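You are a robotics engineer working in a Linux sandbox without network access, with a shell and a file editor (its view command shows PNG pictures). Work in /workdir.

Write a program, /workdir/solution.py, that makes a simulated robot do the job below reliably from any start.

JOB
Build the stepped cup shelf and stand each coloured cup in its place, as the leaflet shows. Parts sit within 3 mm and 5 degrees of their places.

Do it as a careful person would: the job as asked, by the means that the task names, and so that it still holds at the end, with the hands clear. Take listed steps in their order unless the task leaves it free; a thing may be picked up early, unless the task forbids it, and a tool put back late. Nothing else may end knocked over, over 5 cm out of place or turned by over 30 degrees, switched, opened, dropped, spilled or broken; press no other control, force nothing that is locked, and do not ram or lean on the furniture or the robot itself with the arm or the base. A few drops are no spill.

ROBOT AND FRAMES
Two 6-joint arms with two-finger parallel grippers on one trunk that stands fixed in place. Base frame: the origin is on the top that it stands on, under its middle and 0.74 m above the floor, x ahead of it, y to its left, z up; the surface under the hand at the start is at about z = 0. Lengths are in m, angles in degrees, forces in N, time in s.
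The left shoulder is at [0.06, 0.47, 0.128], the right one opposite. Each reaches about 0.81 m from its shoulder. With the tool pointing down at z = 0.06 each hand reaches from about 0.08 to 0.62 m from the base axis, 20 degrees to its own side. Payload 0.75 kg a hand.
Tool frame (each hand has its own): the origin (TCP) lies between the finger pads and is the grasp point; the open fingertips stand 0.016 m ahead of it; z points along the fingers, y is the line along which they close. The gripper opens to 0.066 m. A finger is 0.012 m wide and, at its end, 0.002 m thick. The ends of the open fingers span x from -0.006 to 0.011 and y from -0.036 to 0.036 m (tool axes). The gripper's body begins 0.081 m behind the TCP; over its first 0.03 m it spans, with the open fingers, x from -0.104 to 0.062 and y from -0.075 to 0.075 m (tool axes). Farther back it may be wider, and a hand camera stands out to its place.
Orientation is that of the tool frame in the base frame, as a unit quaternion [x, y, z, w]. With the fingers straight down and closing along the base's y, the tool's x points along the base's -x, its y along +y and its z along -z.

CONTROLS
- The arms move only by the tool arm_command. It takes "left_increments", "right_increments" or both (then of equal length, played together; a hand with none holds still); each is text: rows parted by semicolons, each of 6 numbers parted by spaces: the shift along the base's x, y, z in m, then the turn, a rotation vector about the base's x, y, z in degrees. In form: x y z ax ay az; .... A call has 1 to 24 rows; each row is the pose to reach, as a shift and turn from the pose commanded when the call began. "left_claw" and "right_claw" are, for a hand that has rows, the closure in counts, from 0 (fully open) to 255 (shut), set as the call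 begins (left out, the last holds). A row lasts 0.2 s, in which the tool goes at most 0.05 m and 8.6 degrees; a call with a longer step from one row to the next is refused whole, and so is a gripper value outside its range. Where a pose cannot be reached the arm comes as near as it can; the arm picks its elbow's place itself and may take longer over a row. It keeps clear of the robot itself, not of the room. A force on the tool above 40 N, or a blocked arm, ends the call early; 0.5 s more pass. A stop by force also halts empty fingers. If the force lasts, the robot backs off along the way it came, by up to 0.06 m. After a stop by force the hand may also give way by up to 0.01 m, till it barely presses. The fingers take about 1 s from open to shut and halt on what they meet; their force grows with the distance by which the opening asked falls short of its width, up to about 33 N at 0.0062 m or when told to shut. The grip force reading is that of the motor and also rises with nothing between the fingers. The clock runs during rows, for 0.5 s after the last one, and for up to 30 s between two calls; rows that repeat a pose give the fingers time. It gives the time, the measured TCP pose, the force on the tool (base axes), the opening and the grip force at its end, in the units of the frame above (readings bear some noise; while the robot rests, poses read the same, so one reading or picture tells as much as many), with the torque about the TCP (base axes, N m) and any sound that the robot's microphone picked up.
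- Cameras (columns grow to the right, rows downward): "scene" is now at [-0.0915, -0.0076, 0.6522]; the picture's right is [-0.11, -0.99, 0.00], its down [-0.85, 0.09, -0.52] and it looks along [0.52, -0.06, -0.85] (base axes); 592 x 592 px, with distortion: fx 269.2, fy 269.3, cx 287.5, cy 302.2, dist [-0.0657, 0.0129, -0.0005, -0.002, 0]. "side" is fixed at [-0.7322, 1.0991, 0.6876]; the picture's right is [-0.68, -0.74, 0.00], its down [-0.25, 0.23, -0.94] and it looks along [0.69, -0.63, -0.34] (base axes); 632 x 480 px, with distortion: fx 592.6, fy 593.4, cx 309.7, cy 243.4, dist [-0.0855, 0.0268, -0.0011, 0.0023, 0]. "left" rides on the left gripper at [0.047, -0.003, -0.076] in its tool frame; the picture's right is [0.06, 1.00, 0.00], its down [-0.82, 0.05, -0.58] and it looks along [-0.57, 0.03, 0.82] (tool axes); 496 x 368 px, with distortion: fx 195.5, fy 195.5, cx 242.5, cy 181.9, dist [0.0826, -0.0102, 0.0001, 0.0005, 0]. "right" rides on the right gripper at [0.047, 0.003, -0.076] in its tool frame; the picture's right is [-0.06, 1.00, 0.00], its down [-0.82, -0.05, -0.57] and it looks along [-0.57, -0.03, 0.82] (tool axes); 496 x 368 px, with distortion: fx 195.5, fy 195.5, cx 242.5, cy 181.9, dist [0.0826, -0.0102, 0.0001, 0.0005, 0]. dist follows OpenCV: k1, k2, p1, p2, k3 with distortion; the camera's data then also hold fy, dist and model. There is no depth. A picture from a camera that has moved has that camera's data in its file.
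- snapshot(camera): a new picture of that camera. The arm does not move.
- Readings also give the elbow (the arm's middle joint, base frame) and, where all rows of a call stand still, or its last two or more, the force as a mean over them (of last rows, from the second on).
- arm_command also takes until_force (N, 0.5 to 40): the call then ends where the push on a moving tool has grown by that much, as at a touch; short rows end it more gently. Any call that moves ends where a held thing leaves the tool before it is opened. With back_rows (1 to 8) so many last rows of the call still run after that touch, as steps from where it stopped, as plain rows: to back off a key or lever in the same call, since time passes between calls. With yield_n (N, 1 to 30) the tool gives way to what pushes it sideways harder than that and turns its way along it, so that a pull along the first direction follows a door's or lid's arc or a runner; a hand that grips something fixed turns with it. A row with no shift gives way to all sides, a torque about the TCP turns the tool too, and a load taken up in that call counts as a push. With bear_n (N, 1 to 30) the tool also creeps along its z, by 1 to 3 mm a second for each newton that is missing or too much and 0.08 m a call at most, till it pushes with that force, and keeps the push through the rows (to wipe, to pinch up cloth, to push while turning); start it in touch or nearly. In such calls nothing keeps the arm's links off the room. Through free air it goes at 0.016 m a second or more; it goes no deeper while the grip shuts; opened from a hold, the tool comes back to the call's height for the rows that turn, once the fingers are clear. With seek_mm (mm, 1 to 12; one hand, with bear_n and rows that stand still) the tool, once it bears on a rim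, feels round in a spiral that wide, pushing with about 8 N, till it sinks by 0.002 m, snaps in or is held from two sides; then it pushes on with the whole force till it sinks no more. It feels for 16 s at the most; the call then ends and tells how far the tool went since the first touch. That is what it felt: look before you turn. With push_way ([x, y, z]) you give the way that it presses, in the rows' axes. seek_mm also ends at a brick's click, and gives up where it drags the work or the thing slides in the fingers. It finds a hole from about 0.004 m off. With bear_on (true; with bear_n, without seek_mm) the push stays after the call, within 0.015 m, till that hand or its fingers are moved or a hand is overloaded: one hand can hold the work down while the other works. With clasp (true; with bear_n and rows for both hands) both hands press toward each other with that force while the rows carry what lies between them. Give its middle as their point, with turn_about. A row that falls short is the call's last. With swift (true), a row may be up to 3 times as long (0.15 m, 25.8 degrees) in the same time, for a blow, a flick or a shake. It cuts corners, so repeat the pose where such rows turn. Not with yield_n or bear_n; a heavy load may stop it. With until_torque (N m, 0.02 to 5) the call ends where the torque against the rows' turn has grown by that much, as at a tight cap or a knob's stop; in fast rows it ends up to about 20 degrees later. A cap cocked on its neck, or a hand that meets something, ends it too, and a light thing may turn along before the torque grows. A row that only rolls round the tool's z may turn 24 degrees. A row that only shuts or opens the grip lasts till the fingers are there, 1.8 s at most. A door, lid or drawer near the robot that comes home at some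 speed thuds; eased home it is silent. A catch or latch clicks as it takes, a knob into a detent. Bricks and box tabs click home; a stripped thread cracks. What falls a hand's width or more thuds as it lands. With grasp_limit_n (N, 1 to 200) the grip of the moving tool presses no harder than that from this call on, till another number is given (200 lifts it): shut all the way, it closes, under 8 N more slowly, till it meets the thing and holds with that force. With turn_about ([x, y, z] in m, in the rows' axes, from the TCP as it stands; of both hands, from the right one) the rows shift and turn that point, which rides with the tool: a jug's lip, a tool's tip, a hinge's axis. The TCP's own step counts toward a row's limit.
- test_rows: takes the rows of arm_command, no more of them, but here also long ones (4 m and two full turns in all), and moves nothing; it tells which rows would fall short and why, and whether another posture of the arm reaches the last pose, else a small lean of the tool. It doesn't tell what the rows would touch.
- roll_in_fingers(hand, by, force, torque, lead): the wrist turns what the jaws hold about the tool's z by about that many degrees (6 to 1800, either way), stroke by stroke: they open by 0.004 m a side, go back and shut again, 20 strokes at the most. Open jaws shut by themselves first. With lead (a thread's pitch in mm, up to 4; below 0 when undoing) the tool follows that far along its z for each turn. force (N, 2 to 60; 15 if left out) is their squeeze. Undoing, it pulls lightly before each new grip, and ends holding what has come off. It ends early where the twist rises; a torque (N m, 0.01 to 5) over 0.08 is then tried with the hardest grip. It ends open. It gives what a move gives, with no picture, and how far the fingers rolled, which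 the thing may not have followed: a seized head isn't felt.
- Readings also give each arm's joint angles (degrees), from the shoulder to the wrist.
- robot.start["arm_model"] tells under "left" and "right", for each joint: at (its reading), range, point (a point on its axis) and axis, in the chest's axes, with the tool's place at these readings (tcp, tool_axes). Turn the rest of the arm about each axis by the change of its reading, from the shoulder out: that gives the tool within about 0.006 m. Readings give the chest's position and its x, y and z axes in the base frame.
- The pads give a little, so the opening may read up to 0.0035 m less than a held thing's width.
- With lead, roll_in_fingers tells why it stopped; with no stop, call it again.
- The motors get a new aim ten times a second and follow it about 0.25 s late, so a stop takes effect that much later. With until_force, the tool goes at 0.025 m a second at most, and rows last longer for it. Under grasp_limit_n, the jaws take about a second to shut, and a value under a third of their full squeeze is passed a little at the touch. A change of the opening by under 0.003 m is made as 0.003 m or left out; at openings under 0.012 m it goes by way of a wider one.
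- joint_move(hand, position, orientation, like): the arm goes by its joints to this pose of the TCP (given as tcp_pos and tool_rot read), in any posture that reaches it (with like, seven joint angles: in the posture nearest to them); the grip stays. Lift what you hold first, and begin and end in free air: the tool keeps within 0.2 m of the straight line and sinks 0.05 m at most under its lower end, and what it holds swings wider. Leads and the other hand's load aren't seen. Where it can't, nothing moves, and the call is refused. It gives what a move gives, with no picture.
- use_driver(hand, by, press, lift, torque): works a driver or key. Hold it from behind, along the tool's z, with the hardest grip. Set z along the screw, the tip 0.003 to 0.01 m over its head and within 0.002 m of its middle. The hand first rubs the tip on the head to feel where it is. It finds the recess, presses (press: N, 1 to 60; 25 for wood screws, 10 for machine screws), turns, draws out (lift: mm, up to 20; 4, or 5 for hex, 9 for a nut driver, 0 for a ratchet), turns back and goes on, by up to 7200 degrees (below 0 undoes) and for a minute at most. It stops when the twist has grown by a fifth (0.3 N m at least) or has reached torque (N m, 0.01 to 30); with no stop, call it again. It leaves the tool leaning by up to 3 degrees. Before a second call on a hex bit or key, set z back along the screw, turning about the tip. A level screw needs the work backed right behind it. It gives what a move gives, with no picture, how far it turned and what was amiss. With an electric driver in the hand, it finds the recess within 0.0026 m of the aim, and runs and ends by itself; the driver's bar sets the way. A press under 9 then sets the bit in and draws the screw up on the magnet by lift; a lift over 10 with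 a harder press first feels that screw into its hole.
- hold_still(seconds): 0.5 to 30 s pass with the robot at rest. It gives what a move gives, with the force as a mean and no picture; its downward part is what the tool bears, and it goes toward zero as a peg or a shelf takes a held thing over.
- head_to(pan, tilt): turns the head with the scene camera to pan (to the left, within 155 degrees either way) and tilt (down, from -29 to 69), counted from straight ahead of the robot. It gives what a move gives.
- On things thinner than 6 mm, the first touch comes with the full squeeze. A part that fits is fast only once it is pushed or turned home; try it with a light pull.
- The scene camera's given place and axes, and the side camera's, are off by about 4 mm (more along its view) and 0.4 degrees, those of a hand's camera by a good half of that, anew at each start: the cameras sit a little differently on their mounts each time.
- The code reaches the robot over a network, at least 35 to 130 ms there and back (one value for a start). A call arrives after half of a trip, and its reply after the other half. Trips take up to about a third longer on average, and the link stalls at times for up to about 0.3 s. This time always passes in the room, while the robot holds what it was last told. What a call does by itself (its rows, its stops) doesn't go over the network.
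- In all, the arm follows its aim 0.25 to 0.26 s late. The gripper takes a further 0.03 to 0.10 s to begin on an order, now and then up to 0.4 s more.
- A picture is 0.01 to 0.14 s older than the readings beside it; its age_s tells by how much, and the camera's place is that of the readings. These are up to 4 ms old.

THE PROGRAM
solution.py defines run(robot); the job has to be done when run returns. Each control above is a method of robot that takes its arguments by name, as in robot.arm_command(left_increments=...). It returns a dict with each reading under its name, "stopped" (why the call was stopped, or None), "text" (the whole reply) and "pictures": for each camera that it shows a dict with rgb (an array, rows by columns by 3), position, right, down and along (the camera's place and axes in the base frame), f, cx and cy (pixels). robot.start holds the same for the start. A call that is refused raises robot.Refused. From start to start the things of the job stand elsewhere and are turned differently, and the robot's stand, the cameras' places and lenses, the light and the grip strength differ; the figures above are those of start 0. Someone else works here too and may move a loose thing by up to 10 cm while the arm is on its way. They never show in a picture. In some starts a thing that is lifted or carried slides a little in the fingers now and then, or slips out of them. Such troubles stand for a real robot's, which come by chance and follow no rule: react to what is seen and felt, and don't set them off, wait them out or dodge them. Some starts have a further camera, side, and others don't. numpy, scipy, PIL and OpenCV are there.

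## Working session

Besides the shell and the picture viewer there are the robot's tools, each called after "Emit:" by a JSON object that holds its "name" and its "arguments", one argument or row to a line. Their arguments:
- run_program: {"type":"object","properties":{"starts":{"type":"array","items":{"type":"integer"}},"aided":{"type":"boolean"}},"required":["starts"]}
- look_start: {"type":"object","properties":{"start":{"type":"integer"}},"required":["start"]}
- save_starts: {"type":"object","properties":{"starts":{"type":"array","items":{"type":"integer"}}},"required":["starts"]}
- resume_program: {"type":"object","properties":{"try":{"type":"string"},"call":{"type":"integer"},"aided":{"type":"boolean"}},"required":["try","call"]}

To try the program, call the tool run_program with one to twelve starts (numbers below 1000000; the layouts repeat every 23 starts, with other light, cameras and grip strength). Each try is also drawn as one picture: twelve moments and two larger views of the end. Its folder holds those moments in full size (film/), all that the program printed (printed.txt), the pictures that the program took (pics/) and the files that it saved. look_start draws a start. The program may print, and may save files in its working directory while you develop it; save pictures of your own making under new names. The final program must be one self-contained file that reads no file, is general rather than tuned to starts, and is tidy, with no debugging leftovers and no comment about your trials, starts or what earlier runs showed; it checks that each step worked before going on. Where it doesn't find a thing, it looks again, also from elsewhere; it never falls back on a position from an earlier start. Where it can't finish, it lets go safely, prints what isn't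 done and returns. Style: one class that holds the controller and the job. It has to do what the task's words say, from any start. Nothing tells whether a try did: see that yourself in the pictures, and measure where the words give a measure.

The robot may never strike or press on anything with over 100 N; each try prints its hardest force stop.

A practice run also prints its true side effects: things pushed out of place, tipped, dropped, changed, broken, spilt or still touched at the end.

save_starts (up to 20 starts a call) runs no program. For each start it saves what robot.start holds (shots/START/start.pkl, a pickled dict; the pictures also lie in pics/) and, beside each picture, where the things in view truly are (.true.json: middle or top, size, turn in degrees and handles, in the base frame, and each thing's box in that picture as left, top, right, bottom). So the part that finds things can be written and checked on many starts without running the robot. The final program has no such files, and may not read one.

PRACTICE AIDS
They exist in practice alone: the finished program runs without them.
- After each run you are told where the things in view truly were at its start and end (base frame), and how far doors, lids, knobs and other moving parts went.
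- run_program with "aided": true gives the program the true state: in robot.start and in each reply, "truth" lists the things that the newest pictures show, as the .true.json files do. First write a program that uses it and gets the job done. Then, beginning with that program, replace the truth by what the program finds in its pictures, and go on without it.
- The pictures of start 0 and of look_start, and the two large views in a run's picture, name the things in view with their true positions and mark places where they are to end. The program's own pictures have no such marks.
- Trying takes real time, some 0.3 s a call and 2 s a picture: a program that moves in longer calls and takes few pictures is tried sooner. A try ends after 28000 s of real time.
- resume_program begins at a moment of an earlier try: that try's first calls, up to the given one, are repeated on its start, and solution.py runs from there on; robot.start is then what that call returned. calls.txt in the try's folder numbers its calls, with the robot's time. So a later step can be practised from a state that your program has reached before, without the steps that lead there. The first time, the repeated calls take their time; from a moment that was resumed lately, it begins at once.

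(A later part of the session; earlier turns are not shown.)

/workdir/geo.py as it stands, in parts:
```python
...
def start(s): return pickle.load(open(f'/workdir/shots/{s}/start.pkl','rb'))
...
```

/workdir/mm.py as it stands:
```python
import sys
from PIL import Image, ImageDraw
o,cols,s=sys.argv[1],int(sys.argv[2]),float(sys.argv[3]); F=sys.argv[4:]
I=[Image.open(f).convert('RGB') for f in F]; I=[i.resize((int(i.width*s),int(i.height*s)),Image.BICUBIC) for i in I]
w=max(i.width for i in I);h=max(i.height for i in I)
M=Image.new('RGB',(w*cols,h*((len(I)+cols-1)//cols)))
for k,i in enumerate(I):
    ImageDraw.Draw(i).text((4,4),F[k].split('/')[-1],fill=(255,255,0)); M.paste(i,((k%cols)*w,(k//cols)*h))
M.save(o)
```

View /workdir/v/m.png

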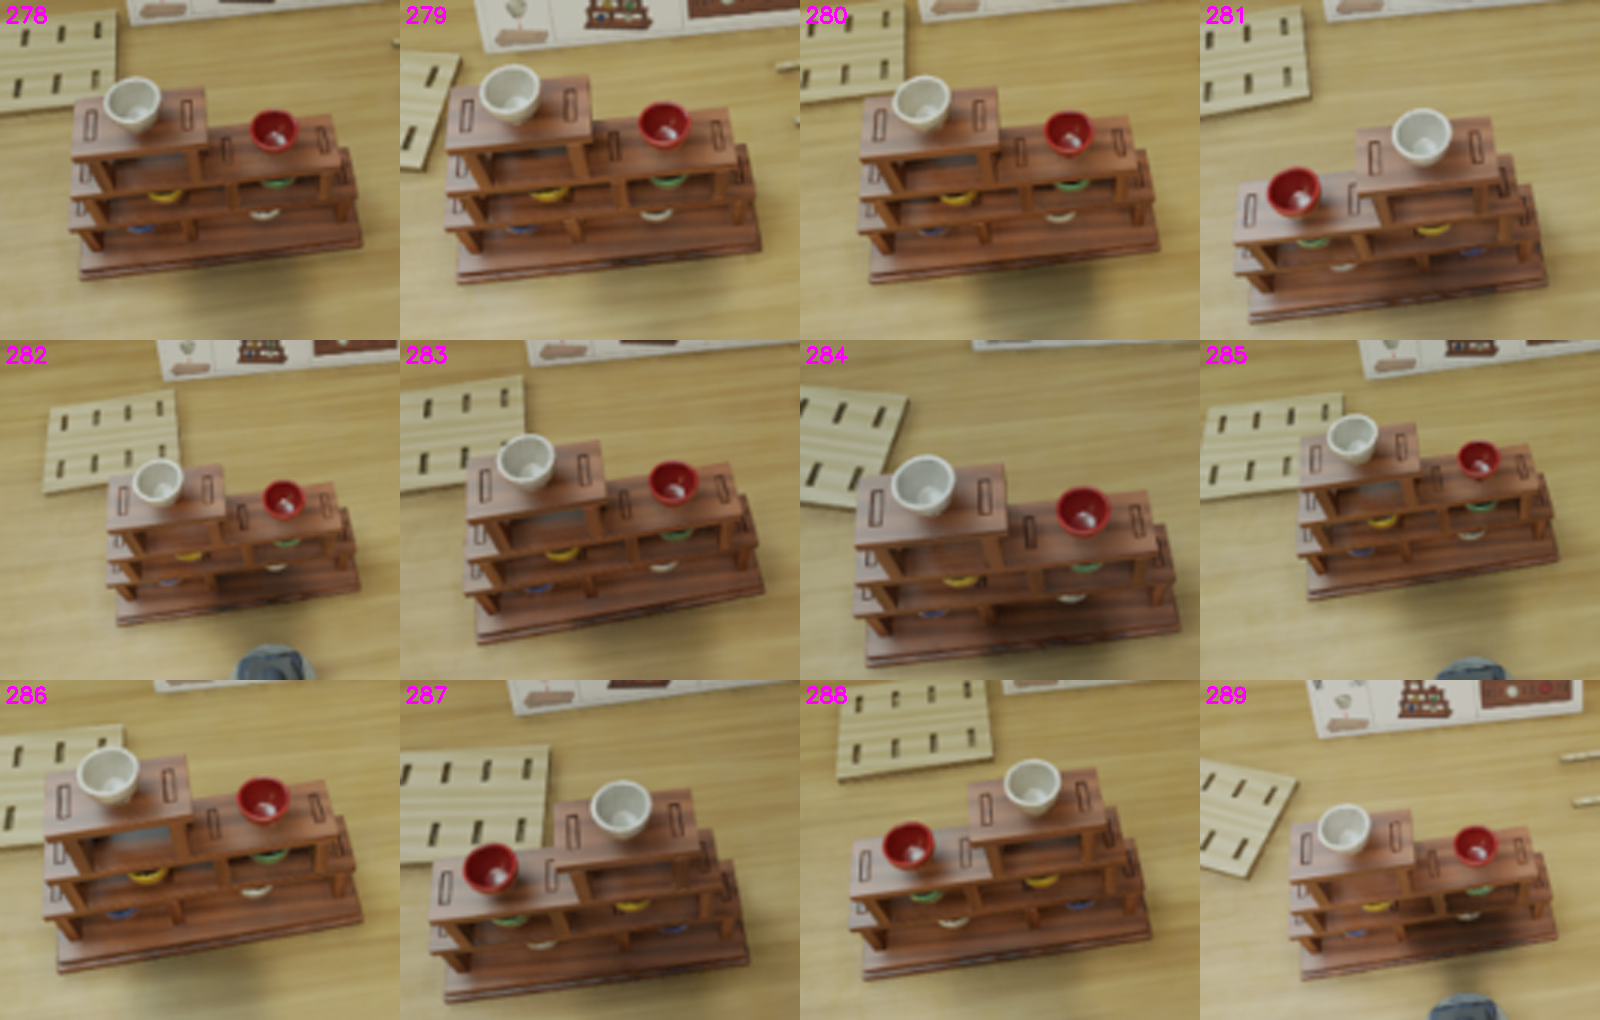

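```bash
cd /workdir && cat t96.py; sed -n 425,470p runs/052_start277/calls.txt; sed -n 245,285p runs/053_start282/calls.txt; grep -n "joint_move" solution.py; ls runs/053_start282 runs/052_start277
```

```text
import sys,glob,os,subprocess
d=glob.glob(f'runs/*start{sys.argv[1]}')[-1] if not sys.argv[1].startswith('runs') else sys.argv[1]
C=[int(l.split()[0]) for l in open(d+'/calls.txt') if 'snapshot' in l]
P=sorted((f for f in glob.glob(d+'/pics/*.png') if not os.path.basename(f).startswith('000')),key=lambda f:int(os.path.basename(f).split('_')[0]))
print(len(C),len(P))
M=dict(zip(C,P))
F=[M[int(n)] for n in sys.argv[4:]]
print([os.path.basename(f) for f in F])
subprocess.run(['python3','mm.py','v/m.png',sys.argv[2],sys.argv[3],*F])
425 696.3 s snapshot
426 702.5 s arm_command
427 705.1 s arm_command
428 705.2 s snapshot
429 711.7 s arm_command
430 713.1 s arm_command
431 714.6 s arm_command
432 716.0 s arm_command
433 716.1 s snapshot
434 724.7 s arm_command
435 726.2 s arm_command
436 728.2 s arm_command
437 729.9 s arm_command
438 732.1 s arm_command
439 737.7 s arm_command
440 741.2 s arm_command
441 742.0 s joint_move
442 747.5 s arm_command
443 751.8 s arm_command
444 751.9 s snapshot
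445 757.7 s arm_command
446 761.1 s arm_command
447 761.2 s snapshot
448 768.9 s arm_command
449 770.3 s arm_command
450 770.4 s snapshot
451 779.8 s arm_command
452 781.4 s arm_command
453 783.2 s arm_command
454 784.8 s arm_command
455 787.1 s arm_command
456 792.7 s arm_command
457 796.3 s arm_command
458 797.2 s joint_move
459 802.7 s arm_command
460 808.1 s arm_command
461 809.6 s arm_command
462 809.7 s snapshot
463 816.0 s arm_command
464 818.4 s arm_command
465 818.5 s snapshot
466 825.6 s arm_command
467 827.1 s arm_command
468 828.5 s arm_command
469 828.6 s snapshot
470 837.7 s arm_command
245 560.1 s test_rows
246 560.3 s test_rows
247 566.1 s arm_command
248 569.1 s arm_command
249 574.5 s arm_command
250 578.3 s arm_command
251 578.4 s snapshot
252 584.0 s arm_command
253 588.6 s arm_command
254 588.7 s snapshot
255 596.2 s arm_command
256 597.6 s arm_command
257 599.0 s arm_command
258 599.1 s snapshot
259 608.3 s arm_command
260 609.8 s arm_command
261 612.0 s arm_command
262 613.6 s arm_command
263 615.8 s arm_command
264 621.3 s arm_command
265 625.1 s arm_command
266 625.9 s joint_move
267 631.4 s arm_command
268 635.6 s arm_command
269 635.7 s snapshot
270 641.4 s arm_command
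271 646.8 s arm_command
272 646.9 s snapshot
273 655.4 s arm_command
274 655.5 s snapshot
275 665.3 s arm_command
276 667.0 s arm_command
277 669.2 s arm_command
278 674.9 s arm_command
279 680.3 s arm_command
280 681.7 s arm_command
281 681.8 s snapshot
282 682.0 s snapshot
283 683.5 s arm_command
284 684.9 s arm_command
285 686.3 s arm_command
792:        self.heed(arm, self.robot.joint_move(hand=arm.name, position=(arm.command[:3, 3] / 1000).tolist(),
runs/052_start277:
calls.txt
film
film.png
pics
printed.txt
solution.py

runs/053_start282:
calls.txt
film
film.png
pics
printed.txt
solution.py
```

```bash
cd /workdir && python3 t96.py runs/052_start277 3 0.9 428 433 444 447 450 465 && cp v/m.png v/m277.png && python3 t96.py runs/053_start282 3 0.9 251 254 258 269 272 274 && cp v/m.png v/m282.png; sed -n 770,860p solution.py
```

```text
122 122
['472_right.png', '477_right.png', '489_right.png', '492_right.png', '495_right.png', '511_right.png']
115 115
['291_right.png', '294_right.png', '298_right.png', '310_right.png', '314_right.png', '316_right.png']
        return self.permits.get(key, True)

    def travel(self, arm, target, lowest=100):
        """Brings the tool to a pose, over the height at which it keeps clearest of everything."""
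        if arm.adrift:
            self.take_bearings(arm)
        if not np.allclose(target, self.parking(arm)):
            self.park(self.arms[arm is self.arms[0]])
        points = self.hand_points(arm.width, arm.held and arm.held.kind, arm.grip)
        obstacles, ways = self.obstacles(self.without(arm.held)), []
        for height in range(lowest, 400, 35):
            path = self.way(arm, target, height)
            room = np.array([self.clearance(arm, joints, points, obstacles) for joints in path])
            ways.append(((np.maximum(30 - room, 0) ** 3).sum() / 100 + len(path), path))
            if room.min() > 30:
                break
        self.drive(arm, min(ways, key=lambda way: way[0])[1])

    def take_bearings(self, arm):
        """After a stop the commanded pose is known only roughly; a move by the joints, out in the open, sets it."""
        arm.adrift = False
        self.park(arm)
        self.heed(arm, self.robot.joint_move(hand=arm.name, position=(arm.command[:3, 3] / 1000).tolist(),
                                             orientation=Rotation.from_matrix(arm.command[:3, :3]).as_quat().tolist(),
                                             like=np.insert(arm.joints, 2, 0).tolist()))

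    @staticmethod
    def parking(arm):
        return pose(PARKING[0], PARKING[1] * np.sign(arm.shoulder[1, 3]), PARKING[2], ry=180)

    def parked(self, arm):
        return norm((self.tool(arm) - self.parking(arm))[:3, 3]) < 30

    def park(self, arm):
        """Takes the arm out of the other's way and out of the head camera's view."""
        if not self.parked(arm):
            self.travel(arm, self.parking(arm), 100 if self.table is not None else 300)

    # ------------------------------------------------------------------ the hand cameras

    def hand_view(self, arm):
        """A picture from the hand, with the fingers masked; it tells how the camera and a held part sit."""
        view = self.make_view(self.robot.snapshot(camera=arm.name)["pictures"][arm.name])
        tool = self.tool(arm)
        if arm.width > OPENING - 0.5 and len(arm.shifts) < 3:
            view.eye = tool @ arm.mount
            result = self.refit(view, [Record(kind="fingers", pose=tool)], (2.5, 2.5, 2.5, 0, 0, 0), frame=tool)
            if result.match > 0.45:
                arm.shifts.append(numbers(inv(result.places[0]) @ tool)[:3])
        view.eye = tool @ pose(*np.median(arm.shifts or [(0, 0, 0)], 0)) @ arm.mount
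        if arm.held:
            self.see_grip(arm, view)
        for piece, side in product(FINGER_SHADE, (1, -1)):
            self.cover(view, view.free, moved(tool, np.add(piece, (0, arm.width / 2, 0)) * (1, side, 1)))
        return view

    def register(self, arm, view):
        """Sets the camera's pose by the shelf, and learns the arm's offsets from that as a Kalman filter does."""
        def shift(x, y, turn):
            return pose(x, y) @ self.plinth.pose @ pose(rz=turn) @ inv(self.plinth.pose)

        shelf, tool, own = self.those("built"), self.tool(arm), np.arange(12) + 12 * (arm is self.arms[1])
        effect = np.zeros((6, 27))
        effect[:, own] = np.transpose([numbers(inv(self.tool(arm, arm.offsets + unit)) @ tool) for unit in np.eye(12)])
        effect[:, 24:] = np.transpose([numbers(inv(tool) @ shift(*unit) @ tool) for unit in np.eye(3)])
        root = np.linalg.cholesky(effect @ self.covariance @ effect.T + np.diag(LEEWAY) ** 2)
        result = self.fit(view, shelf, tool, root)
        if result.count < 40 or result.match < 0.25:
            return False
        self.covariance[own, own] += np.square(ARM_DRIFT)
        self.doubt_shelf(0.1)
        effect = inv(root) @ effect
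        news, evidence = result.certainty - 0.99 * np.eye(6), result.certainty @ result.state
        # If the picture differs too much from what was expected, the shelf has been nudged.
        if evidence @ inv(news + news @ effect @ self.covariance @ effect.T @ news) @ evidence > 40:
            self.doubt_shelf(2)
        self.covariance = inv(inv(self.covariance) + effect.T @ news @ effect)
        change, camera = self.covariance @ effect.T @ evidence, inv(tool) @ view.eye
        for each, offsets in zip(self.arms, change[:24].reshape(2, 12)):
            each.offsets += offsets
        motion = shift(*change[24:])
        for part in shelf:
            part.pose = motion @ part.pose
        view.eye = self.tool(arm) @ camera
        return True

    def doubt_shelf(self, shift):
        """Allows for the shelf having shifted by about so much."""
        self.covariance[24:, 24:] += np.diag((shift, shift, shift / 3.5)) ** 2

    def see_grip(self, arm, view):
```

View /workdir/v/m277.png

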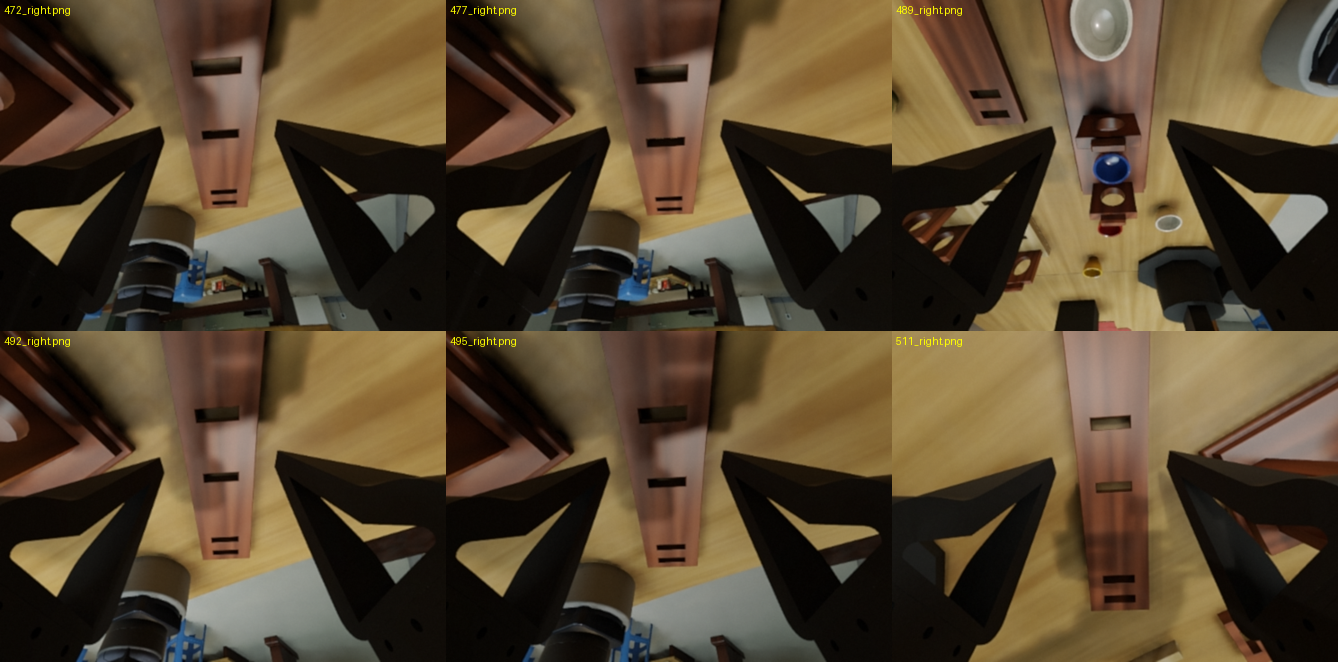

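View /workdir/v/m282.png

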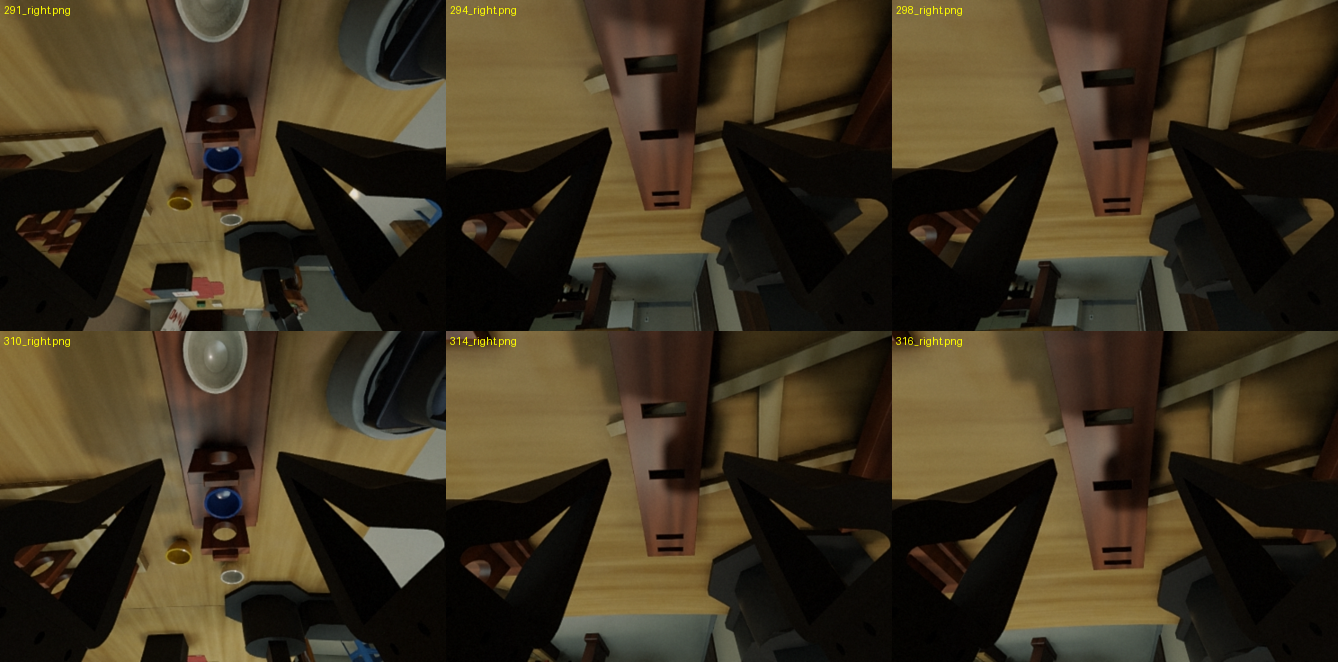

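```bash
cd /workdir && cmp solution.py final_052.py && cat > solution.py <<'EOF'
def run(robot):
    print(robot.start.get("stopped"))
    print(robot.start.get("text"))
EOF
```

```text
(no output)
```

Emit:
{"name": "resume_program", "arguments": {
  "try": "053_start282",
  "call": 263
}}

```text
start 282: the program ran to its end; ended at 616 s after 0 calls; force stops 0; side effects: none; picture: runs/054_start282/film.png
truly, at the start (base frame, m): shelf plinth middle [0.226, -0.008, 0.012], turned -13.0 degrees; shelf upright middle [0.346, 0.275, 0.044], turned -88.0 degrees; shelf upright middle [0.349, 0.225, 0.044], turned -88.0 degrees; shelf upright middle [0.351, 0.175, 0.044], turned -88.0 degrees; glazed cup middle [0.361, 0.367, 0.015], turned 111.0 degrees; glazed cup middle [0.145, 0.303, 0.015], turned 177.0 degrees; long shelf board middle [0.287, -0.308, 0.018], turned 1.0 degrees; shelf upright middle [0.353, 0.125, 0.044], turned -88.0 degrees; shelf upright middle [0.434, 0.279, 0.044], turned -88.0 degrees; shelf upright middle [0.436, 0.229, 0.044], turned -88.0 degrees; glazed cup middle [0.238, 0.199, 0.015], turned -158.0 degrees; glazed cup middle [0.651, 0.192, 0.015], turned -166.0 degrees; medium shelf board middle [0.309, -0.475, 0.018], turned 15.0 degrees; shelf upright middle [0.439, 0.179, 0.044], turned -88.0 degrees; shelf upright middle [0.441, 0.129, 0.044], turned -88.0 degrees; glazed cup middle [0.448, 0.367, 0.015], turned 11.0 degrees
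truly, at the end (base frame, m): shelf plinth middle [0.158, 0.03, 0.012], turned -89.0 degrees; shelf upright middle [0.346, 0.276, 0.044], turned -88.0 degrees; shelf upright middle [0.16, -0.102, 0.052], turned 91.0 degrees; shelf upright middle [0.157, 0.06, 0.052], turned -89.0 degrees; glazed cup middle [0.157, 0.111, 0.039], turned 52.0 degrees; glazed cup middle [0.145, 0.303, 0.015], turned 177.0 degrees; long shelf board middle [0.287, -0.307, 0.018], turned 1.0 degrees; shelf upright middle [0.156, 0.162, 0.052], turned 91.0 degrees; shelf upright middle [0.434, 0.279, 0.044], turned -88.0 degrees; shelf upright middle [0.436, 0.229, 0.044], turned -88.0 degrees; glazed cup middle [0.235, 0.239, 0.015], turned -173.0 degrees; glazed cup middle [0.599, 0.238, 0.015], turned -179.0 degrees; medium shelf board middle [0.309, -0.476, 0.018], turned 15.0 degrees; shelf upright middle [0.438, 0.179, 0.044], turned -88.0 degrees; shelf upright middle [0.44, 0.129, 0.044], turned -88.0 degrees; glazed cup middle [0.448, 0.367, 0.015], turned 11.0 degrees
None
t: 615.8
left_tcp_pos: [0.277, 0.4773, 0.3016]
left_tool_rot: [0.007, 1.0, -0.001, 0.0]
left_contact_force: [1.3, 0.4, 1.8]
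left_mean force: [0.92, -0.3, 0.65]
left_wrist_torque: [0.0, 0.0, -0.03]
left_width: 0.0659
left_grasp_force: 0.1
left_joint angles: [-2.1, -25.1, 0.0, 100.3, 0.1, 104.8, -2.9]
left_elbow: [-0.013, 0.4669, 0.4251]
right_tcp_pos: [0.283, -0.3126, 0.1307]
right_tool_rot: [0.994, 0.02, -0.11, -0.003]
right_contact_force: [0.3, -0.2, -3.0]
right_mean force: [0.07, -0.41, -3.29]
right_wrist_torque: [0.09, -0.08, 0.04]
right_width: 0.0661
right_grasp_force: 0.1
right_joint angles: [30.6, -5.7, 0.0, 116.6, 6.5, 80.0, -153.6]
right_elbow: [0.0851, -0.455, 0.432]
right joints allow a turn about the tool's z of: [320.0, -20.0]
chest position: [-0.0002, -0.0, 0.1281]
chest axes: [[1.0, 0.0, 0.0], [0.0, 1.0, 0.0], [0.0, 0.0, 1.0]]
head pan, tilt: [-8.0, 54.9]
```

Emit:
{"name": "resume_program", "arguments": {
  "try": "052_start277",
  "call": 438
}}

```text
start 277: the program ran to its end; ended at 732 s after 0 calls; force stops 0; side effects: none; picture: runs/055_start277/film.png
truly, at the start (base frame, m): shelf plinth middle [0.32, -0.027, 0.012], turned -92.0 degrees; shelf upright middle [0.395, 0.34, 0.044], turned -87.0 degrees; shelf upright middle [0.397, 0.29, 0.044], turned -87.0 degrees; shelf upright middle [0.4, 0.24, 0.044], turned -87.0 degrees; glazed cup middle [0.604, 0.291, 0.015], turned 127.0 degrees; glazed cup middle [0.171, 0.091, 0.015], turned -159.0 degrees; long shelf board middle [0.158, -0.131, 0.006], turned -95.0 degrees; shelf upright middle [0.403, 0.19, 0.044], turned -87.0 degrees; shelf upright middle [0.482, 0.345, 0.044], turned -87.0 degrees; shelf upright middle [0.485, 0.295, 0.044], turned -87.0 degrees; glazed cup middle [0.268, 0.414, 0.015], turned 25.0 degrees; glazed cup middle [0.451, 0.027, 0.015], turned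 59.0 degrees; medium shelf board middle [0.219, -0.43, 0.006], turned -93.0 degrees; shelf upright middle [0.488, 0.245, 0.044], turned -87.0 degrees; shelf upright middle [0.491, 0.195, 0.044], turned -87.0 degrees; glazed cup middle [0.22, 0.233, 0.015], turned 131.0 degrees
truly, at the end (base frame, m): shelf plinth middle [0.204, 0.03, 0.012], turned -91.0 degrees; shelf upright middle [0.394, 0.341, 0.044], turned -87.0 degrees; shelf upright middle [0.201, -0.103, 0.052], turned -91.0 degrees; shelf upright middle [0.205, 0.059, 0.052], turned -92.0 degrees; glazed cup middle [0.205, 0.11, 0.039], turned 48.0 degrees; glazed cup middle [0.204, -0.021, 0.039], turned -103.0 degrees; long shelf board middle [0.119, -0.185, 0.006], turned -30.0 degrees; shelf upright middle [0.207, 0.161, 0.052], turned -91.0 degrees; shelf upright middle [0.482, 0.345, 0.044], turned -87.0 degrees; shelf upright middle [0.485, 0.295, 0.044], turned -87.0 degrees; glazed cup middle [0.268, 0.414, 0.015], turned 25.0 degrees; glazed cup middle [0.451, 0.027, 0.015], turned 59.0 degrees; medium shelf board middle [0.337, -0.059, 0.006], turned -90.0 degrees; shelf upright middle [0.487, 0.245, 0.044], turned -87.0 degrees; shelf upright middle [0.49, 0.195, 0.044], turned -87.0 degrees; glazed cup middle [0.218, 0.26, 0.015], turned 132.0 degrees
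None
t: 732.1
left_tcp_pos: [0.2759, 0.4777, 0.3006]
left_tool_rot: [0.003, 1.0, 0.004, 0.001]
left_contact_force: [1.1, -0.7, 1.0]
left_mean force: [1.09, -0.31, 0.87]
left_wrist_torque: [0.03, 0.06, 0.01]
left_width: 0.0657
left_grasp_force: 0.1
left_joint angles: [-1.6, -25.3, 0.0, 100.8, -0.5, 104.5, -2.2]
left_elbow: [-0.0151, 0.4679, 0.4249]
right_tcp_pos: [0.1196, -0.1811, 0.1203]
right_tool_rot: [0.976, -0.21, -0.052, -0.034]
right_contact_force: [0.2, 0.9, -3.3]
right_mean force: [0.1, 0.16, -3.02]
right_wrist_torque: [0.03, 0.05, 0.02]
right_width: 0.0659
right_grasp_force: 0.1
right_joint angles: [74.1, -10.3, 0.0, 122.9, 6.9, 64.0, -84.5]
right_elbow: [0.061, -0.4651, 0.4342]
right joints allow a turn about the tool's z of: [260.0, -90.0]
chest position: [-0.0001, -0.0001, 0.128]
chest axes: [[1.0, 0.0, 0.0], [0.0, 1.0, 0.0], [0.0, 0.0, 1.0]]
head pan, tilt: [-8.1, 55.1]
```

Emit:
{"name": "resume_program", "arguments": {
  "try": "052_start277",
  "call": 455
}}

```text
start 277: the program ran to its end; ended at 787 s after 0 calls; force stops 0; side effects: none; picture: runs/056_start277/film.png
truly, at the start (base frame, m): shelf plinth middle [0.32, -0.027, 0.012], turned -92.0 degrees; shelf upright middle [0.395, 0.34, 0.044], turned -87.0 degrees; shelf upright middle [0.397, 0.29, 0.044], turned -87.0 degrees; shelf upright middle [0.4, 0.24, 0.044], turned -87.0 degrees; glazed cup middle [0.604, 0.291, 0.015], turned 127.0 degrees; glazed cup middle [0.171, 0.091, 0.015], turned -159.0 degrees; long shelf board middle [0.158, -0.131, 0.006], turned -95.0 degrees; shelf upright middle [0.403, 0.19, 0.044], turned -87.0 degrees; shelf upright middle [0.482, 0.345, 0.044], turned -87.0 degrees; shelf upright middle [0.485, 0.295, 0.044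], turned -87.0 degrees; glazed cup middle [0.268, 0.414, 0.015], turned 25.0 degrees; glazed cup middle [0.451, 0.027, 0.015], turned 59.0 degrees; medium shelf board middle [0.219, -0.43, 0.006], turned -93.0 degrees; shelf upright middle [0.488, 0.245, 0.044], turned -87.0 degrees; shelf upright middle [0.491, 0.195, 0.044], turned -87.0 degrees; glazed cup middle [0.22, 0.233, 0.015], turned 131.0 degrees
truly, at the end (base frame, m): shelf plinth middle [0.204, 0.03, 0.012], turned -91.0 degrees; shelf upright middle [0.394, 0.341, 0.044], turned -87.0 degrees; shelf upright middle [0.201, -0.103, 0.052], turned -91.0 degrees; shelf upright middle [0.205, 0.059, 0.052], turned -92.0 degrees; glazed cup middle [0.205, 0.11, 0.039], turned 48.0 degrees; glazed cup middle [0.204, -0.021, 0.039], turned -103.0 degrees; long shelf board middle [0.116, -0.187, 0.006], turned -29.0 degrees; shelf upright middle [0.207, 0.161, 0.052], turned -91.0 degrees; shelf upright middle [0.482, 0.345, 0.044], turned -87.0 degrees; shelf upright middle [0.485, 0.295, 0.044], turned -87.0 degrees; glazed cup middle [0.268, 0.414, 0.015], turned 25.0 degrees; glazed cup middle [0.451, 0.027, 0.015], turned 59.0 degrees; medium shelf board middle [0.337, -0.059, 0.006], turned -90.0 degrees; shelf upright middle [0.487, 0.245, 0.044], turned -87.0 degrees; shelf upright middle [0.49, 0.195, 0.044], turned -87.0 degrees; glazed cup middle [0.218, 0.26, 0.015], turned 132.0 degrees
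None
t: 786.9
left_tcp_pos: [0.2759, 0.4779, 0.3007]
left_tool_rot: [0.003, 1.0, 0.004, 0.003]
left_contact_force: [0.0, -0.5, 0.9]
left_mean force: [0.02, -0.1, 0.77]
left_wrist_torque: [0.02, 0.07, -0.01]
left_width: 0.0657
left_grasp_force: 0.1
left_joint angles: [-1.7, -25.5, 0.0, 100.8, -0.4, 104.4, -2.3]
left_elbow: [-0.0151, 0.4679, 0.4249]
right_tcp_pos: [0.117, -0.176, 0.1259]
right_tool_rot: [0.98, -0.199, 0.025, -0.02]
right_contact_force: [-0.7, 1.0, -3.2]
right_mean force: [-0.79, 0.33, -2.98]
right_wrist_torque: [0.01, -0.02, -0.07]
right_width: 0.0659
right_grasp_force: 0.1
right_joint angles: [81.1, -9.0, 0.0, 120.2, -3.4, 66.7, -74.8]
right_elbow: [0.062, -0.4581, 0.4342]
right joints allow a turn about the tool's z of: [250.0, -100.0]
chest position: [-0.0001, -0.0001, 0.128]
chest axes: [[1.0, 0.0, 0.0], [0.0, 1.0, 0.0], [0.0, 0.0, 1.0]]
head pan, tilt: [-8.1, 55.1]
```

```bash
cd /workdir && cp final_052.py solution.py && cmp solution.py runs/053_start289/solution.py && echo restored
```

```text
restored
```

```bash
cd /workdir && grep -n "adrift" solution.py; grep -n "    def " solution.py | sed -n 40,120p; awk '/def heed/,/def permitted|def may|def travel/' solution.py | head -120
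```

```text
589:                     shifts=[], held=None, grip=None, taken=None, spot=None, setbacks=0, adrift=False)
661:                arm.adrift = True
673:            arm.adrift = True
774:        if arm.adrift:
790:        arm.adrift = False
587:    def make_arm(self, name, side):
596:    def frames(arm, joints):
603:    def inverse(arm, tool):
616:    def sag(self, arm, joints):
624:    def guess_command(self, arm):
627:    def tool(self, arm, offsets=None):
632:    def solve(self, arm, tool):
636:    def heed(self, arm, reply):
644:    def rows(arm, poses):
653:    def send(self, arm, poses, **options):
664:    def drive(self, arm, path):
676:    def follow(self, arm, stops, step=15):
681:    def miss(self, arm, target):
687:    def settle(self, arm, target, tolerance, depth=2.0):
703:    def claw(self, arm, opening, force=200):
708:    def obstacles(self, parts):
715:    def gaps(points, obstacles):
720:    def hand_points(self, opening, kind=None, grip=None):
727:    def clearance(self, arm, joints, points, obstacles):
731:    def slack(self, joints):
734:    def ease(self, arm, tool, points, obstacles, lifts=(0, HOVER)):
744:    def raised(self, arm, tool, height):
754:    def way(self, arm, target, height):
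762:    def permitted(self, arm, tool, margin):
772:    def travel(self, arm, target, lowest=100):
788:    def take_bearings(self, arm):
797:    def parking(arm):
800:    def parked(self, arm):
803:    def park(self, arm):
810:    def hand_view(self, arm):
826:    def register(self, arm, view):
828:        def shift(x, y, turn):
856:    def doubt_shelf(self, shift):
860:    def see_grip(self, arm, view):
873:    def lose_shelf(self):
879:    def look(self, arm, focus=None):
902:    def seat(step):
908:    def grasps(kind, shifts):
915:    def best_turn(self, arm, kind, place, grasp, obstacles, near=None):
931:    def plan(self, part, start, goal, others, shifts=(0,)):
946:    def plan_later(self, part, start):
954:    def plan_aside(self, part, reserved, limit):
990:    def trail(aims, end):
999:    def plan_slide(self):
1008:        def gaps(points):
1038:    def plan_stroke(self, way):
1056:    def find_part(self, part, *views):
1067:    def inspect(self, arm, part):
1069:        def tried(kind, place, doubt):
1072:        def best_along(kind, place):
1100:    def trace_fall(self, arm, part):
1112:    def pick(self, plan):
1143:    def release(self, arm):
1150:    def take_back(self, arm):
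1158:    def put(self, arm):
1163:        def goal():
1166:        def tool(lift, x=0, y=0, spin=0):
1169:        def feasible(*place):
1172:        def look_from(*place):
1182:        def take_aim(again):
1198:        def height():
1221:    def let_go(self, arm):
1244:    def carry(self, plan, spot=None):
1251:    def put_aside(self, part, reserved, limit=np.inf):
1258:    def choose(self, step):
1281:    def build_in(self, step):
1299:    def hover_over_shelf(self, arm, distance, lean, roll):
1307:    def calibrate(self, arm):
1316:    def find_shelf(self):
1332:    def slide_plinth(self):
1351:    def drag(self, arm, pinch, path):
1368:    def make_room(self):
1380:    def recover(self):
1407:    def persist(self, attempt, *arguments, tries=12):
1421:    def assign(self):
1427:    def build(self):
1439:    def work(self):
    def heed(self, arm, reply):
        read = pose(*np.multiply(reply[arm.name + "_tcp_pos"], 1000))
        read[:3, :3] = Rotation.from_quat(reply[arm.name + "_tool_rot"]).as_matrix()
        arm.joints, arm.width = self.inverse(arm, read), reply[arm.name + "_width"] * 1000
        if arm.held:
            arm.held.pose = self.tool(arm) @ arm.grip

    @staticmethod
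    def rows(arm, poses):
        """The argument that commands the poses, one to a row; a turn may grow beyond half a circle."""
        rows, before = [], np.zeros(3)
        for aim in poses:
            turn = numbers(aim @ inv(arm.command))[3:]
            before = turn * (1 - 360 / norm(turn)) if norm(turn - before) > 200 else turn
            rows.append(" ".join(f"{number:.5f}" for number in (*(aim - arm.command)[:3, 3] / 1000, *before)))
        return {arm.name + "_increments": "; ".join(rows)}

    def send(self, arm, poses, **options):
        for first in range(0, len(poses), 24):
            batch = poses[first:first + 24]
            reply = self.robot.arm_command(**self.rows(arm, batch), **options)
            self.heed(arm, reply)
            arm.command = batch[-1]
            if reply["stopped"] or "out of reach" in reply["text"]:
                self.guess_command(arm)
                arm.adrift = True
                raise RuntimeError(f"the {arm.name} arm has stopped short: {reply['stopped'] or 'out of reach'}")

    def drive(self, arm, path):
        """Runs the arm through joint readings till it rests, commanding as much more as weight and friction take."""
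        poses, push, path = [arm.command], np.zeros(6), np.clip(path, *JOINT_RANGE)
        for before, joints in zip([arm.joints, *path], path):
            push = np.clip(push + 4 * (joints - before), -FRICTION, FRICTION)
            aim = self.frames(arm, joints - self.sag(arm, joints) + arm.bias + push)[-1]
            poses += between(poses[-1], aim, 45, 8)
        self.send(arm, poses[1:] + poses[-1:] * DWELL)
        if norm((self.frames(arm, arm.joints)[-1] - self.frames(arm, path[-1])[-1])[:3, 3]) > 28:
            arm.adrift = True
            raise RuntimeError(f"the {arm.name} arm is held up")

    def follow(self, arm, stops, step=15):
        """Moves the tool on straight lines through the poses."""
        stops = [self.tool(arm), *stops]
        self.drive(arm, [self.solve(arm, tool) for a, b in zip(stops, stops[1:]) for tool in between(a, b, step, 4)])

    def miss(self, arm, target):
        """How far what the hand holds, or else the fingertips, are from where the target pose puts them."""
        points = moved(arm.grip, self.shapes[arm.held.kind].points) if arm.held else grid((0,), (-30, 30), (16,))
        error = moved(self.tool(arm), points) - moved(target, points)
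        return norm(error[:, :2], axis=1).max(), error[:, 2].mean()

    def settle(self, arm, target, tolerance, depth=2.0):
        """Moves through free air to the pose, and again while the readings are too far off, sideways or in height."""
        blocked = 0
        for attempt in range(10):
            self.follow(arm, [target])
            aside, above = self.miss(arm, target)
            if max(aside / tolerance, abs(above) / depth) < 1 + 0.25 * max(attempt - 4, 0):
                return
            blocked = blocked + 1 if above > 5 else 0
            if blocked > 2:
                break
            if blocked < 2:
                arm.bias = np.clip(arm.bias + 0.3 * np.clip(self.solve(arm, target) - arm.joints, -1, 1), -1, 1)
        if blocked or aside > 4:
            raise RuntimeError(f"the {arm.name} hand does not get to its place")

    def claw(self, arm, opening, force=200):
        self.send(arm, [arm.command], grasp_limit_n=force, **{arm.name + "_claw": round(255 * (1 - opening / OPENING))})

    # ------------------------------------------------------------------ keeping clear

    def obstacles(self, parts):
        """The planes of all the parts' solids, the table and the walls, and where each solid's planes begin."""
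        solids = [planes @ inv(part.pose) for part in parts for planes in self.shapes[part.kind].solids]
        solids += [np.array([[-x, -y, 0, 10 - offset]]) for x, y, offset in self.walls] + [np.array([[0, 0, 1, 20]])]
        return np.vstack(solids), np.cumsum([0] + [len(planes) for planes in solids[:-1]])

    @staticmethod
    def gaps(points, obstacles):
        """How far the points stay from each solid."""
        planes, starts = obstacles
        return np.maximum.reduceat(planes[:, :3] @ points.T + planes[:, 3:], starts).min(1)

    def hand_points(self, opening, kind=None, grip=None):
        """Points all over the gripper and what it holds, in the tool's frame."""
        fingers = [grid((low, high), side * (opening / 2 + np.array([0, thick])), (z,))
                   for low, high, thick, z in FINGER_BODY for side in (1, -1)]
        load = [moved(grip, self.shapes[kind].points[::14])] if kind else []
        return np.vstack([*fingers, *load, GRIPPER_BODY])

    def clearance(self, arm, joints, points, obstacles):
        frames = self.frames(arm, joints + arm.offsets[:6])
        return self.gaps(np.vstack([moved(frames[5], points), moved(frames[3], FOREARM)]), obstacles).min()

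    def slack(self, joints):
        return min((joints - JOINT_RANGE[0]).min(), (JOINT_RANGE[1] - joints).min())

    def ease(self, arm, tool, points, obstacles, lifts=(0, HOVER)):
        """How well the tool takes a pose and rises from it: 1 with ease, 0 with no margin, below TIGHT not at all."""
        postures = [self.solve(arm, pose(z=lift) @ tool) for lift in lifts]
        ease = min(1, *(self.slack(joints) / 15 for joints in postures))
        if ease > TIGHT:
            ease = min(ease, *((self.clearance(arm, joints, points, obstacles) - 2) / 15 for joints in postures))
        if ease > TIGHT and not self.permitted(arm, tool, 7):
            return min(ease, 0) if self.permitted(arm, tool, 1) else -1
        return ease

    def raised(self, arm, tool, height):
        """The joints for the pose lifted to a height, and drawn toward the shoulder as far as that takes."""
        tool = pose(z=max(height - tool[2, 3], 0)) @ tool
        inward = (arm.shoulder - tool)[:2, 3]
        for _ in range(40):
            if self.solve(arm, tool)[2] > JOINT_RANGE[0, 2]:
                break
            tool = pose(*inward * 0.015) @ tool
        return np.clip(self.solve(arm, tool), *JOINT_RANGE)

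    def way(self, arm, target, height):
        """The joint readings on the way to a pose: up to a height, across and down."""
```

```bash
cd /workdir && sed -n 1096,1157p solution.py; sed -n 1376,1455p solution.py
```

```text
        part.pose = result.places[0]
        change = numbers(inv(before) @ part.pose)
        return norm(change[:3]), norm(change[3:])

    def trace_fall(self, arm, part):
        """Finds a part that has slipped out: back where it was taken, or on whatever lies under the hand."""
        if norm((part.pose - part.origin)[:2, 3]) < 25:
            part.pose = part.origin
            return
        obstacles, points = self.obstacles(self.without(part)), moved(part.pose, self.shapes[part.kind].points)
        fall = 0
        while min(self.gaps(points - (0, 0, fall), obstacles).min(), points[:, 2].min() - fall) > 1:
            fall += 2
        part.pose = pose(z=-fall) @ part.pose
        self.inspect(arm, part)

    def pick(self, plan):
        """Comes down over the part till a look shows it where the fingers are aimed, then grips and lifts it."""
        arm, part, grasp, close = plan.arm, plan.part, plan.grasp, False
        part.pose = part.pose @ pose(rz=plan.turn)
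        self.travel(arm, part.pose @ pose(z=HOVER) @ grasp)
        for _ in range(6):
            shift, turn = self.inspect(arm, part)
            ease = self.ease(arm, part.pose @ grasp, self.hand_points(OPENING), self.obstacles(self.without(part)))
            if turn > 20 or shift > 40 or ease < TIGHT:
                raise RuntimeError(f"the {part.kind} part lies otherwise than planned")
            if close and shift < 3 and turn < 3:
                break
            rise, close = pose(z=14 * close) @ self.tool(arm), shift < 10 and turn < 5
            if close:
                self.settle(arm, part.pose @ pose(z=36) @ grasp, 1.3)
            else:
                self.follow(arm, [rise, part.pose @ pose(z=HOVER) @ grasp])
        else:
            raise RuntimeError(f"the {part.kind} part is not seen clearly")
        self.follow(arm, [part.pose @ grasp], 12)
        if self.miss(arm, part.pose @ grasp)[1] > 4.5:
            raise RuntimeError(f"a finger came down on something beside the {part.kind} part")
        self.claw(arm, 0, CUP_GRIP if part.kind in CUPS else 200)
        if abs(arm.width - (39 if part.kind in CUPS else 57)) > 4:
            raise RuntimeError(f"the fingers have missed the {part.kind} part")
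        arm.taken = self.tool(arm)
        slid = numbers(inv(arm.taken) @ part.pose @ grasp)
        arm.held, arm.grip, part.state = part, pose(slid[0], 0, slid[2], ry=slid[4]) @ inv(grasp), "held"
        part.origin = arm.taken @ arm.grip
        self.follow(arm, [pose(z=HOVER) @ arm.taken], 12)

    def release(self, arm):
        """Opens the hand and lifts it clear."""
        if arm.held:
            arm.held.state, arm.held = "loose", None
        self.claw(arm, OPENING)
        self.follow(arm, [pose(z=HOVER) @ self.tool(arm)], 12)

    def take_back(self, arm):
        """Lets go of the held part where it was taken, with the hand turned as it was then."""
        tool = pose(*(arm.held.origin - arm.taken @ arm.grip)[:3, 3]) @ arm.taken
        self.travel(arm, pose(z=HOVER) @ tool)
        self.follow(arm, [pose(z=3) @ tool], 6)
        arm.held.pose = arm.held.origin
        self.release(arm)

        return True

    # ------------------------------------------------------------------ the job

    def recover(self):
        """Gets the hands clear, finds what has been lost, and puts down what is still held."""
        for arm in self.arms:
            part = arm.held
            if part and arm.width < 30:
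                self.release(arm)
                self.trace_fall(arm, part)
            elif not self.parked(arm):
                if not part and arm.width > 30:
                    self.claw(arm, OPENING)
                self.follow(arm, [pose(z=40) @ self.tool(arm)], 8)
                if not part:
                    self.claw(arm, OPENING)
        if self.shelf_lost:
            self.find_shelf()
        for arm in self.arms:
            if arm.held:
                arm.setbacks += 1
                if arm.setbacks > 2:
                    if arm.spot is not None:
                        self.clutter |= np.hypot(MAP_X - arm.spot[0, 3], MAP_Y - arm.spot[1, 3]) < 10
                    arm.spot = arm.held.origin
                if arm.spot is arm.held.origin and (arm.held.kind != "upright" or arm.setbacks > 4):
                    self.take_back(arm)
                else:
                    self.put(arm)

    def persist(self, attempt, *arguments, tries=12):
        """Repeats an attempt till it tells that it is done, and recovers from whatever goes wrong in it."""
        for _ in range(tries):
            try:
                self.shelf_sure = False
                if self.trouble:
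                    self.recover()
                self.trouble = None
                if attempt(*arguments):
                    return
            except self.mishaps as error:
                self.trouble = error
        raise RuntimeError(self.trouble or "it takes too many tries")

    def assign(self):
        """Gives each cup and board its step; of the white cups the one nearer the shelf goes first."""
        for part in sorted(self.those("loose"), key=lambda part: norm(part.pose[:2, 3] - (SITE_X[1], SITE_Y))):
            taken = [other.step for other in self.parts]
            part.step = next(step for step, (kind, _, _) in enumerate(STEPS) if kind == part.kind and step not in taken)

    def build(self):
        self.survey()
        self.assign()
        for arm in self.arms[::-1]:
            self.persist(self.calibrate, arm)
        self.persist(self.slide_plinth, tries=24)
        for step, (kind, _, _) in enumerate(STEPS):
            if step == 0 or kind in ("long", "medium"):
                with suppress(RuntimeError):
                    self.persist(self.make_room, tries=8)
            self.persist(self.build_in, step)

    def work(self):
        """Does as much of the job as can be done, takes the hands clear, and tells what is left."""
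        try:
            self.build()
        except self.mishaps as error:
            print(f"Cannot go on: {error}.")
        for arm in self.arms * 3:
            with suppress(*self.mishaps):
                if arm.held:
                    self.take_back(arm)
                self.park(arm)
        done = [part.step for part in self.those("built")]
        left = [f"{step + 1} ({kind})" for step, (kind, _, _) in enumerate(STEPS) if step not in done]
        print(f"Steps not done: {', '.join(left)}" if left else "The shelf is built, with the cups in their places.")


def run(robot):
```

```bash
cd /workdir && cmp solution.py final_052.py && cat > solution.py <<'EOF'
def run(robot):
    print(robot.start.get("stopped"))
    print("\n".join(l for l in robot.start.get("text").splitlines() if not l.startswith(("left", "chest", "head"))))
EOF
```

```text
(no output)
```

Emit:
{"name": "resume_program", "arguments": {
  "try": "053_start282",
  "call": 261
}}

```text
start 282: the program ran to its end; ended at 612 s after 0 calls; force stops 0; side effects: none; picture: runs/057_start282/film.png
truly, at the start (base frame, m): shelf plinth middle [0.226, -0.008, 0.012], turned -13.0 degrees; shelf upright middle [0.346, 0.275, 0.044], turned -88.0 degrees; shelf upright middle [0.349, 0.225, 0.044], turned -88.0 degrees; shelf upright middle [0.351, 0.175, 0.044], turned -88.0 degrees; glazed cup middle [0.361, 0.367, 0.015], turned 111.0 degrees; glazed cup middle [0.145, 0.303, 0.015], turned 177.0 degrees; long shelf board middle [0.287, -0.308, 0.018], turned 1.0 degrees; shelf upright middle [0.353, 0.125, 0.044], turned -88.0 degrees; shelf upright middle [0.434, 0.279, 0.044], turned -88.0 degrees; shelf upright middle [0.436, 0.229, 0.044], turned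 -88.0 degrees; glazed cup middle [0.238, 0.199, 0.015], turned -158.0 degrees; glazed cup middle [0.651, 0.192, 0.015], turned -166.0 degrees; medium shelf board middle [0.309, -0.475, 0.018], turned 15.0 degrees; shelf upright middle [0.439, 0.179, 0.044], turned -88.0 degrees; shelf upright middle [0.441, 0.129, 0.044], turned -88.0 degrees; glazed cup middle [0.448, 0.367, 0.015], turned 11.0 degrees
truly, at the end (base frame, m): shelf plinth middle [0.158, 0.03, 0.012], turned -89.0 degrees; shelf upright middle [0.346, 0.276, 0.044], turned -88.0 degrees; shelf upright middle [0.16, -0.102, 0.052], turned 91.0 degrees; shelf upright middle [0.157, 0.06, 0.052], turned -89.0 degrees; glazed cup middle [0.157, 0.111, 0.039], turned 52.0 degrees; glazed cup middle [0.145, 0.303, 0.015], turned 177.0 degrees; long shelf board middle [0.287, -0.307, 0.018], turned 1.0 degrees; shelf upright middle [0.156, 0.162, 0.052], turned 91.0 degrees; shelf upright middle [0.434, 0.279, 0.044], turned -88.0 degrees; shelf upright middle [0.436, 0.229, 0.044], turned -88.0 degrees; glazed cup middle [0.235, 0.239, 0.015], turned -173.0 degrees; glazed cup middle [0.599, 0.238, 0.015], turned -179.0 degrees; medium shelf board middle [0.309, -0.476, 0.018], turned 15.0 degrees; shelf upright middle [0.438, 0.179, 0.044], turned -88.0 degrees; shelf upright middle [0.44, 0.129, 0.044], turned -88.0 degrees; glazed cup middle [0.448, 0.367, 0.015], turned 11.0 degrees
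stopped in row 6 (right hand): the held thing left the tool; the commanded pose is now the measured one
t: 612.0
right_tcp_pos: [0.2848, -0.3116, 0.0813]
right_tool_rot: [0.994, 0.019, -0.106, -0.003]
right_contact_force: [-0.5, -0.2, 0.4]
right_wrist_torque: [0.0, -0.08, 0.01]
right_width: 0.0
right_grasp_force: 24.6
right_joint angles: [30.6, -1.4, 0.0, 122.1, 6.7, 69.9, -154.5]
right_elbow: [0.1048, -0.443, 0.429]
right joints allow a turn about the tool's z of: [330.0, -20.0]
stopped in row 6 (right hand): the held thing left the tool; the commanded pose is now the measured one
```

Emit:
{"name": "resume_program", "arguments": {
  "try": "052_start277",
  "call": 436
}}

```text
start 277: the program ran to its end; ended at 728 s after 0 calls; force stops 0; side effects: none; picture: runs/058_start277/film.png
truly, at the start (base frame, m): shelf plinth middle [0.32, -0.027, 0.012], turned -92.0 degrees; shelf upright middle [0.395, 0.34, 0.044], turned -87.0 degrees; shelf upright middle [0.397, 0.29, 0.044], turned -87.0 degrees; shelf upright middle [0.4, 0.24, 0.044], turned -87.0 degrees; glazed cup middle [0.604, 0.291, 0.015], turned 127.0 degrees; glazed cup middle [0.171, 0.091, 0.015], turned -159.0 degrees; long shelf board middle [0.158, -0.131, 0.006], turned -95.0 degrees; shelf upright middle [0.403, 0.19, 0.044], turned -87.0 degrees; shelf upright middle [0.482, 0.345, 0.044], turned -87.0 degrees; shelf upright middle [0.485, 0.295, 0.044], turned -87.0 degrees; glazed cup middle [0.268, 0.414, 0.015], turned 25.0 degrees; glazed cup middle [0.451, 0.027, 0.015], turned 59.0 degrees; medium shelf board middle [0.219, -0.43, 0.006], turned -93.0 degrees; shelf upright middle [0.488, 0.245, 0.044], turned -87.0 degrees; shelf upright middle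 [0.491, 0.195, 0.044], turned -87.0 degrees; glazed cup middle [0.22, 0.233, 0.015], turned 131.0 degrees
truly, at the end (base frame, m): shelf plinth middle [0.204, 0.03, 0.012], turned -91.0 degrees; shelf upright middle [0.394, 0.341, 0.044], turned -87.0 degrees; shelf upright middle [0.201, -0.103, 0.052], turned -91.0 degrees; shelf upright middle [0.205, 0.059, 0.052], turned -92.0 degrees; glazed cup middle [0.205, 0.11, 0.039], turned 48.0 degrees; glazed cup middle [0.204, -0.021, 0.039], turned -103.0 degrees; long shelf board middle [0.119, -0.185, 0.006], turned -30.0 degrees; shelf upright middle [0.207, 0.161, 0.052], turned -91.0 degrees; shelf upright middle [0.482, 0.345, 0.044], turned -87.0 degrees; shelf upright middle [0.485, 0.295, 0.044], turned -87.0 degrees; glazed cup middle [0.268, 0.414, 0.015], turned 25.0 degrees; glazed cup middle [0.451, 0.027, 0.015], turned 59.0 degrees; medium shelf board middle [0.337, -0.059, 0.006], turned -90.0 degrees; shelf upright middle [0.487, 0.245, 0.044], turned -87.0 degrees; shelf upright middle [0.49, 0.195, 0.044], turned -87.0 degrees; glazed cup middle [0.218, 0.26, 0.015], turned 132.0 degrees
stopped in row 7 (right hand): the held thing left the tool; the commanded pose is now the measured one
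t: 728.2
right_tcp_pos: [0.1203, -0.1799, 0.0668]
right_tool_rot: [0.976, -0.208, -0.052, -0.032]
right_contact_force: [-0.1, 2.1, -2.4]
right_mean force: [-0.16, 0.08, -2.92]
right_wrist_torque: [-0.11, 0.01, 0.0]
right_width: 0.0125
right_grasp_force: 0.1
right_joint angles: [74.0, -4.7, 0.0, 128.5, 7.8, 53.2, -86.4]
right_elbow: [0.07, -0.4361, 0.4322]
right joints allow a turn about the tool's z of: [260.0, -90.0]
stopped in row 7 (right hand): the held thing left the tool; the commanded pose is now the measured one
```

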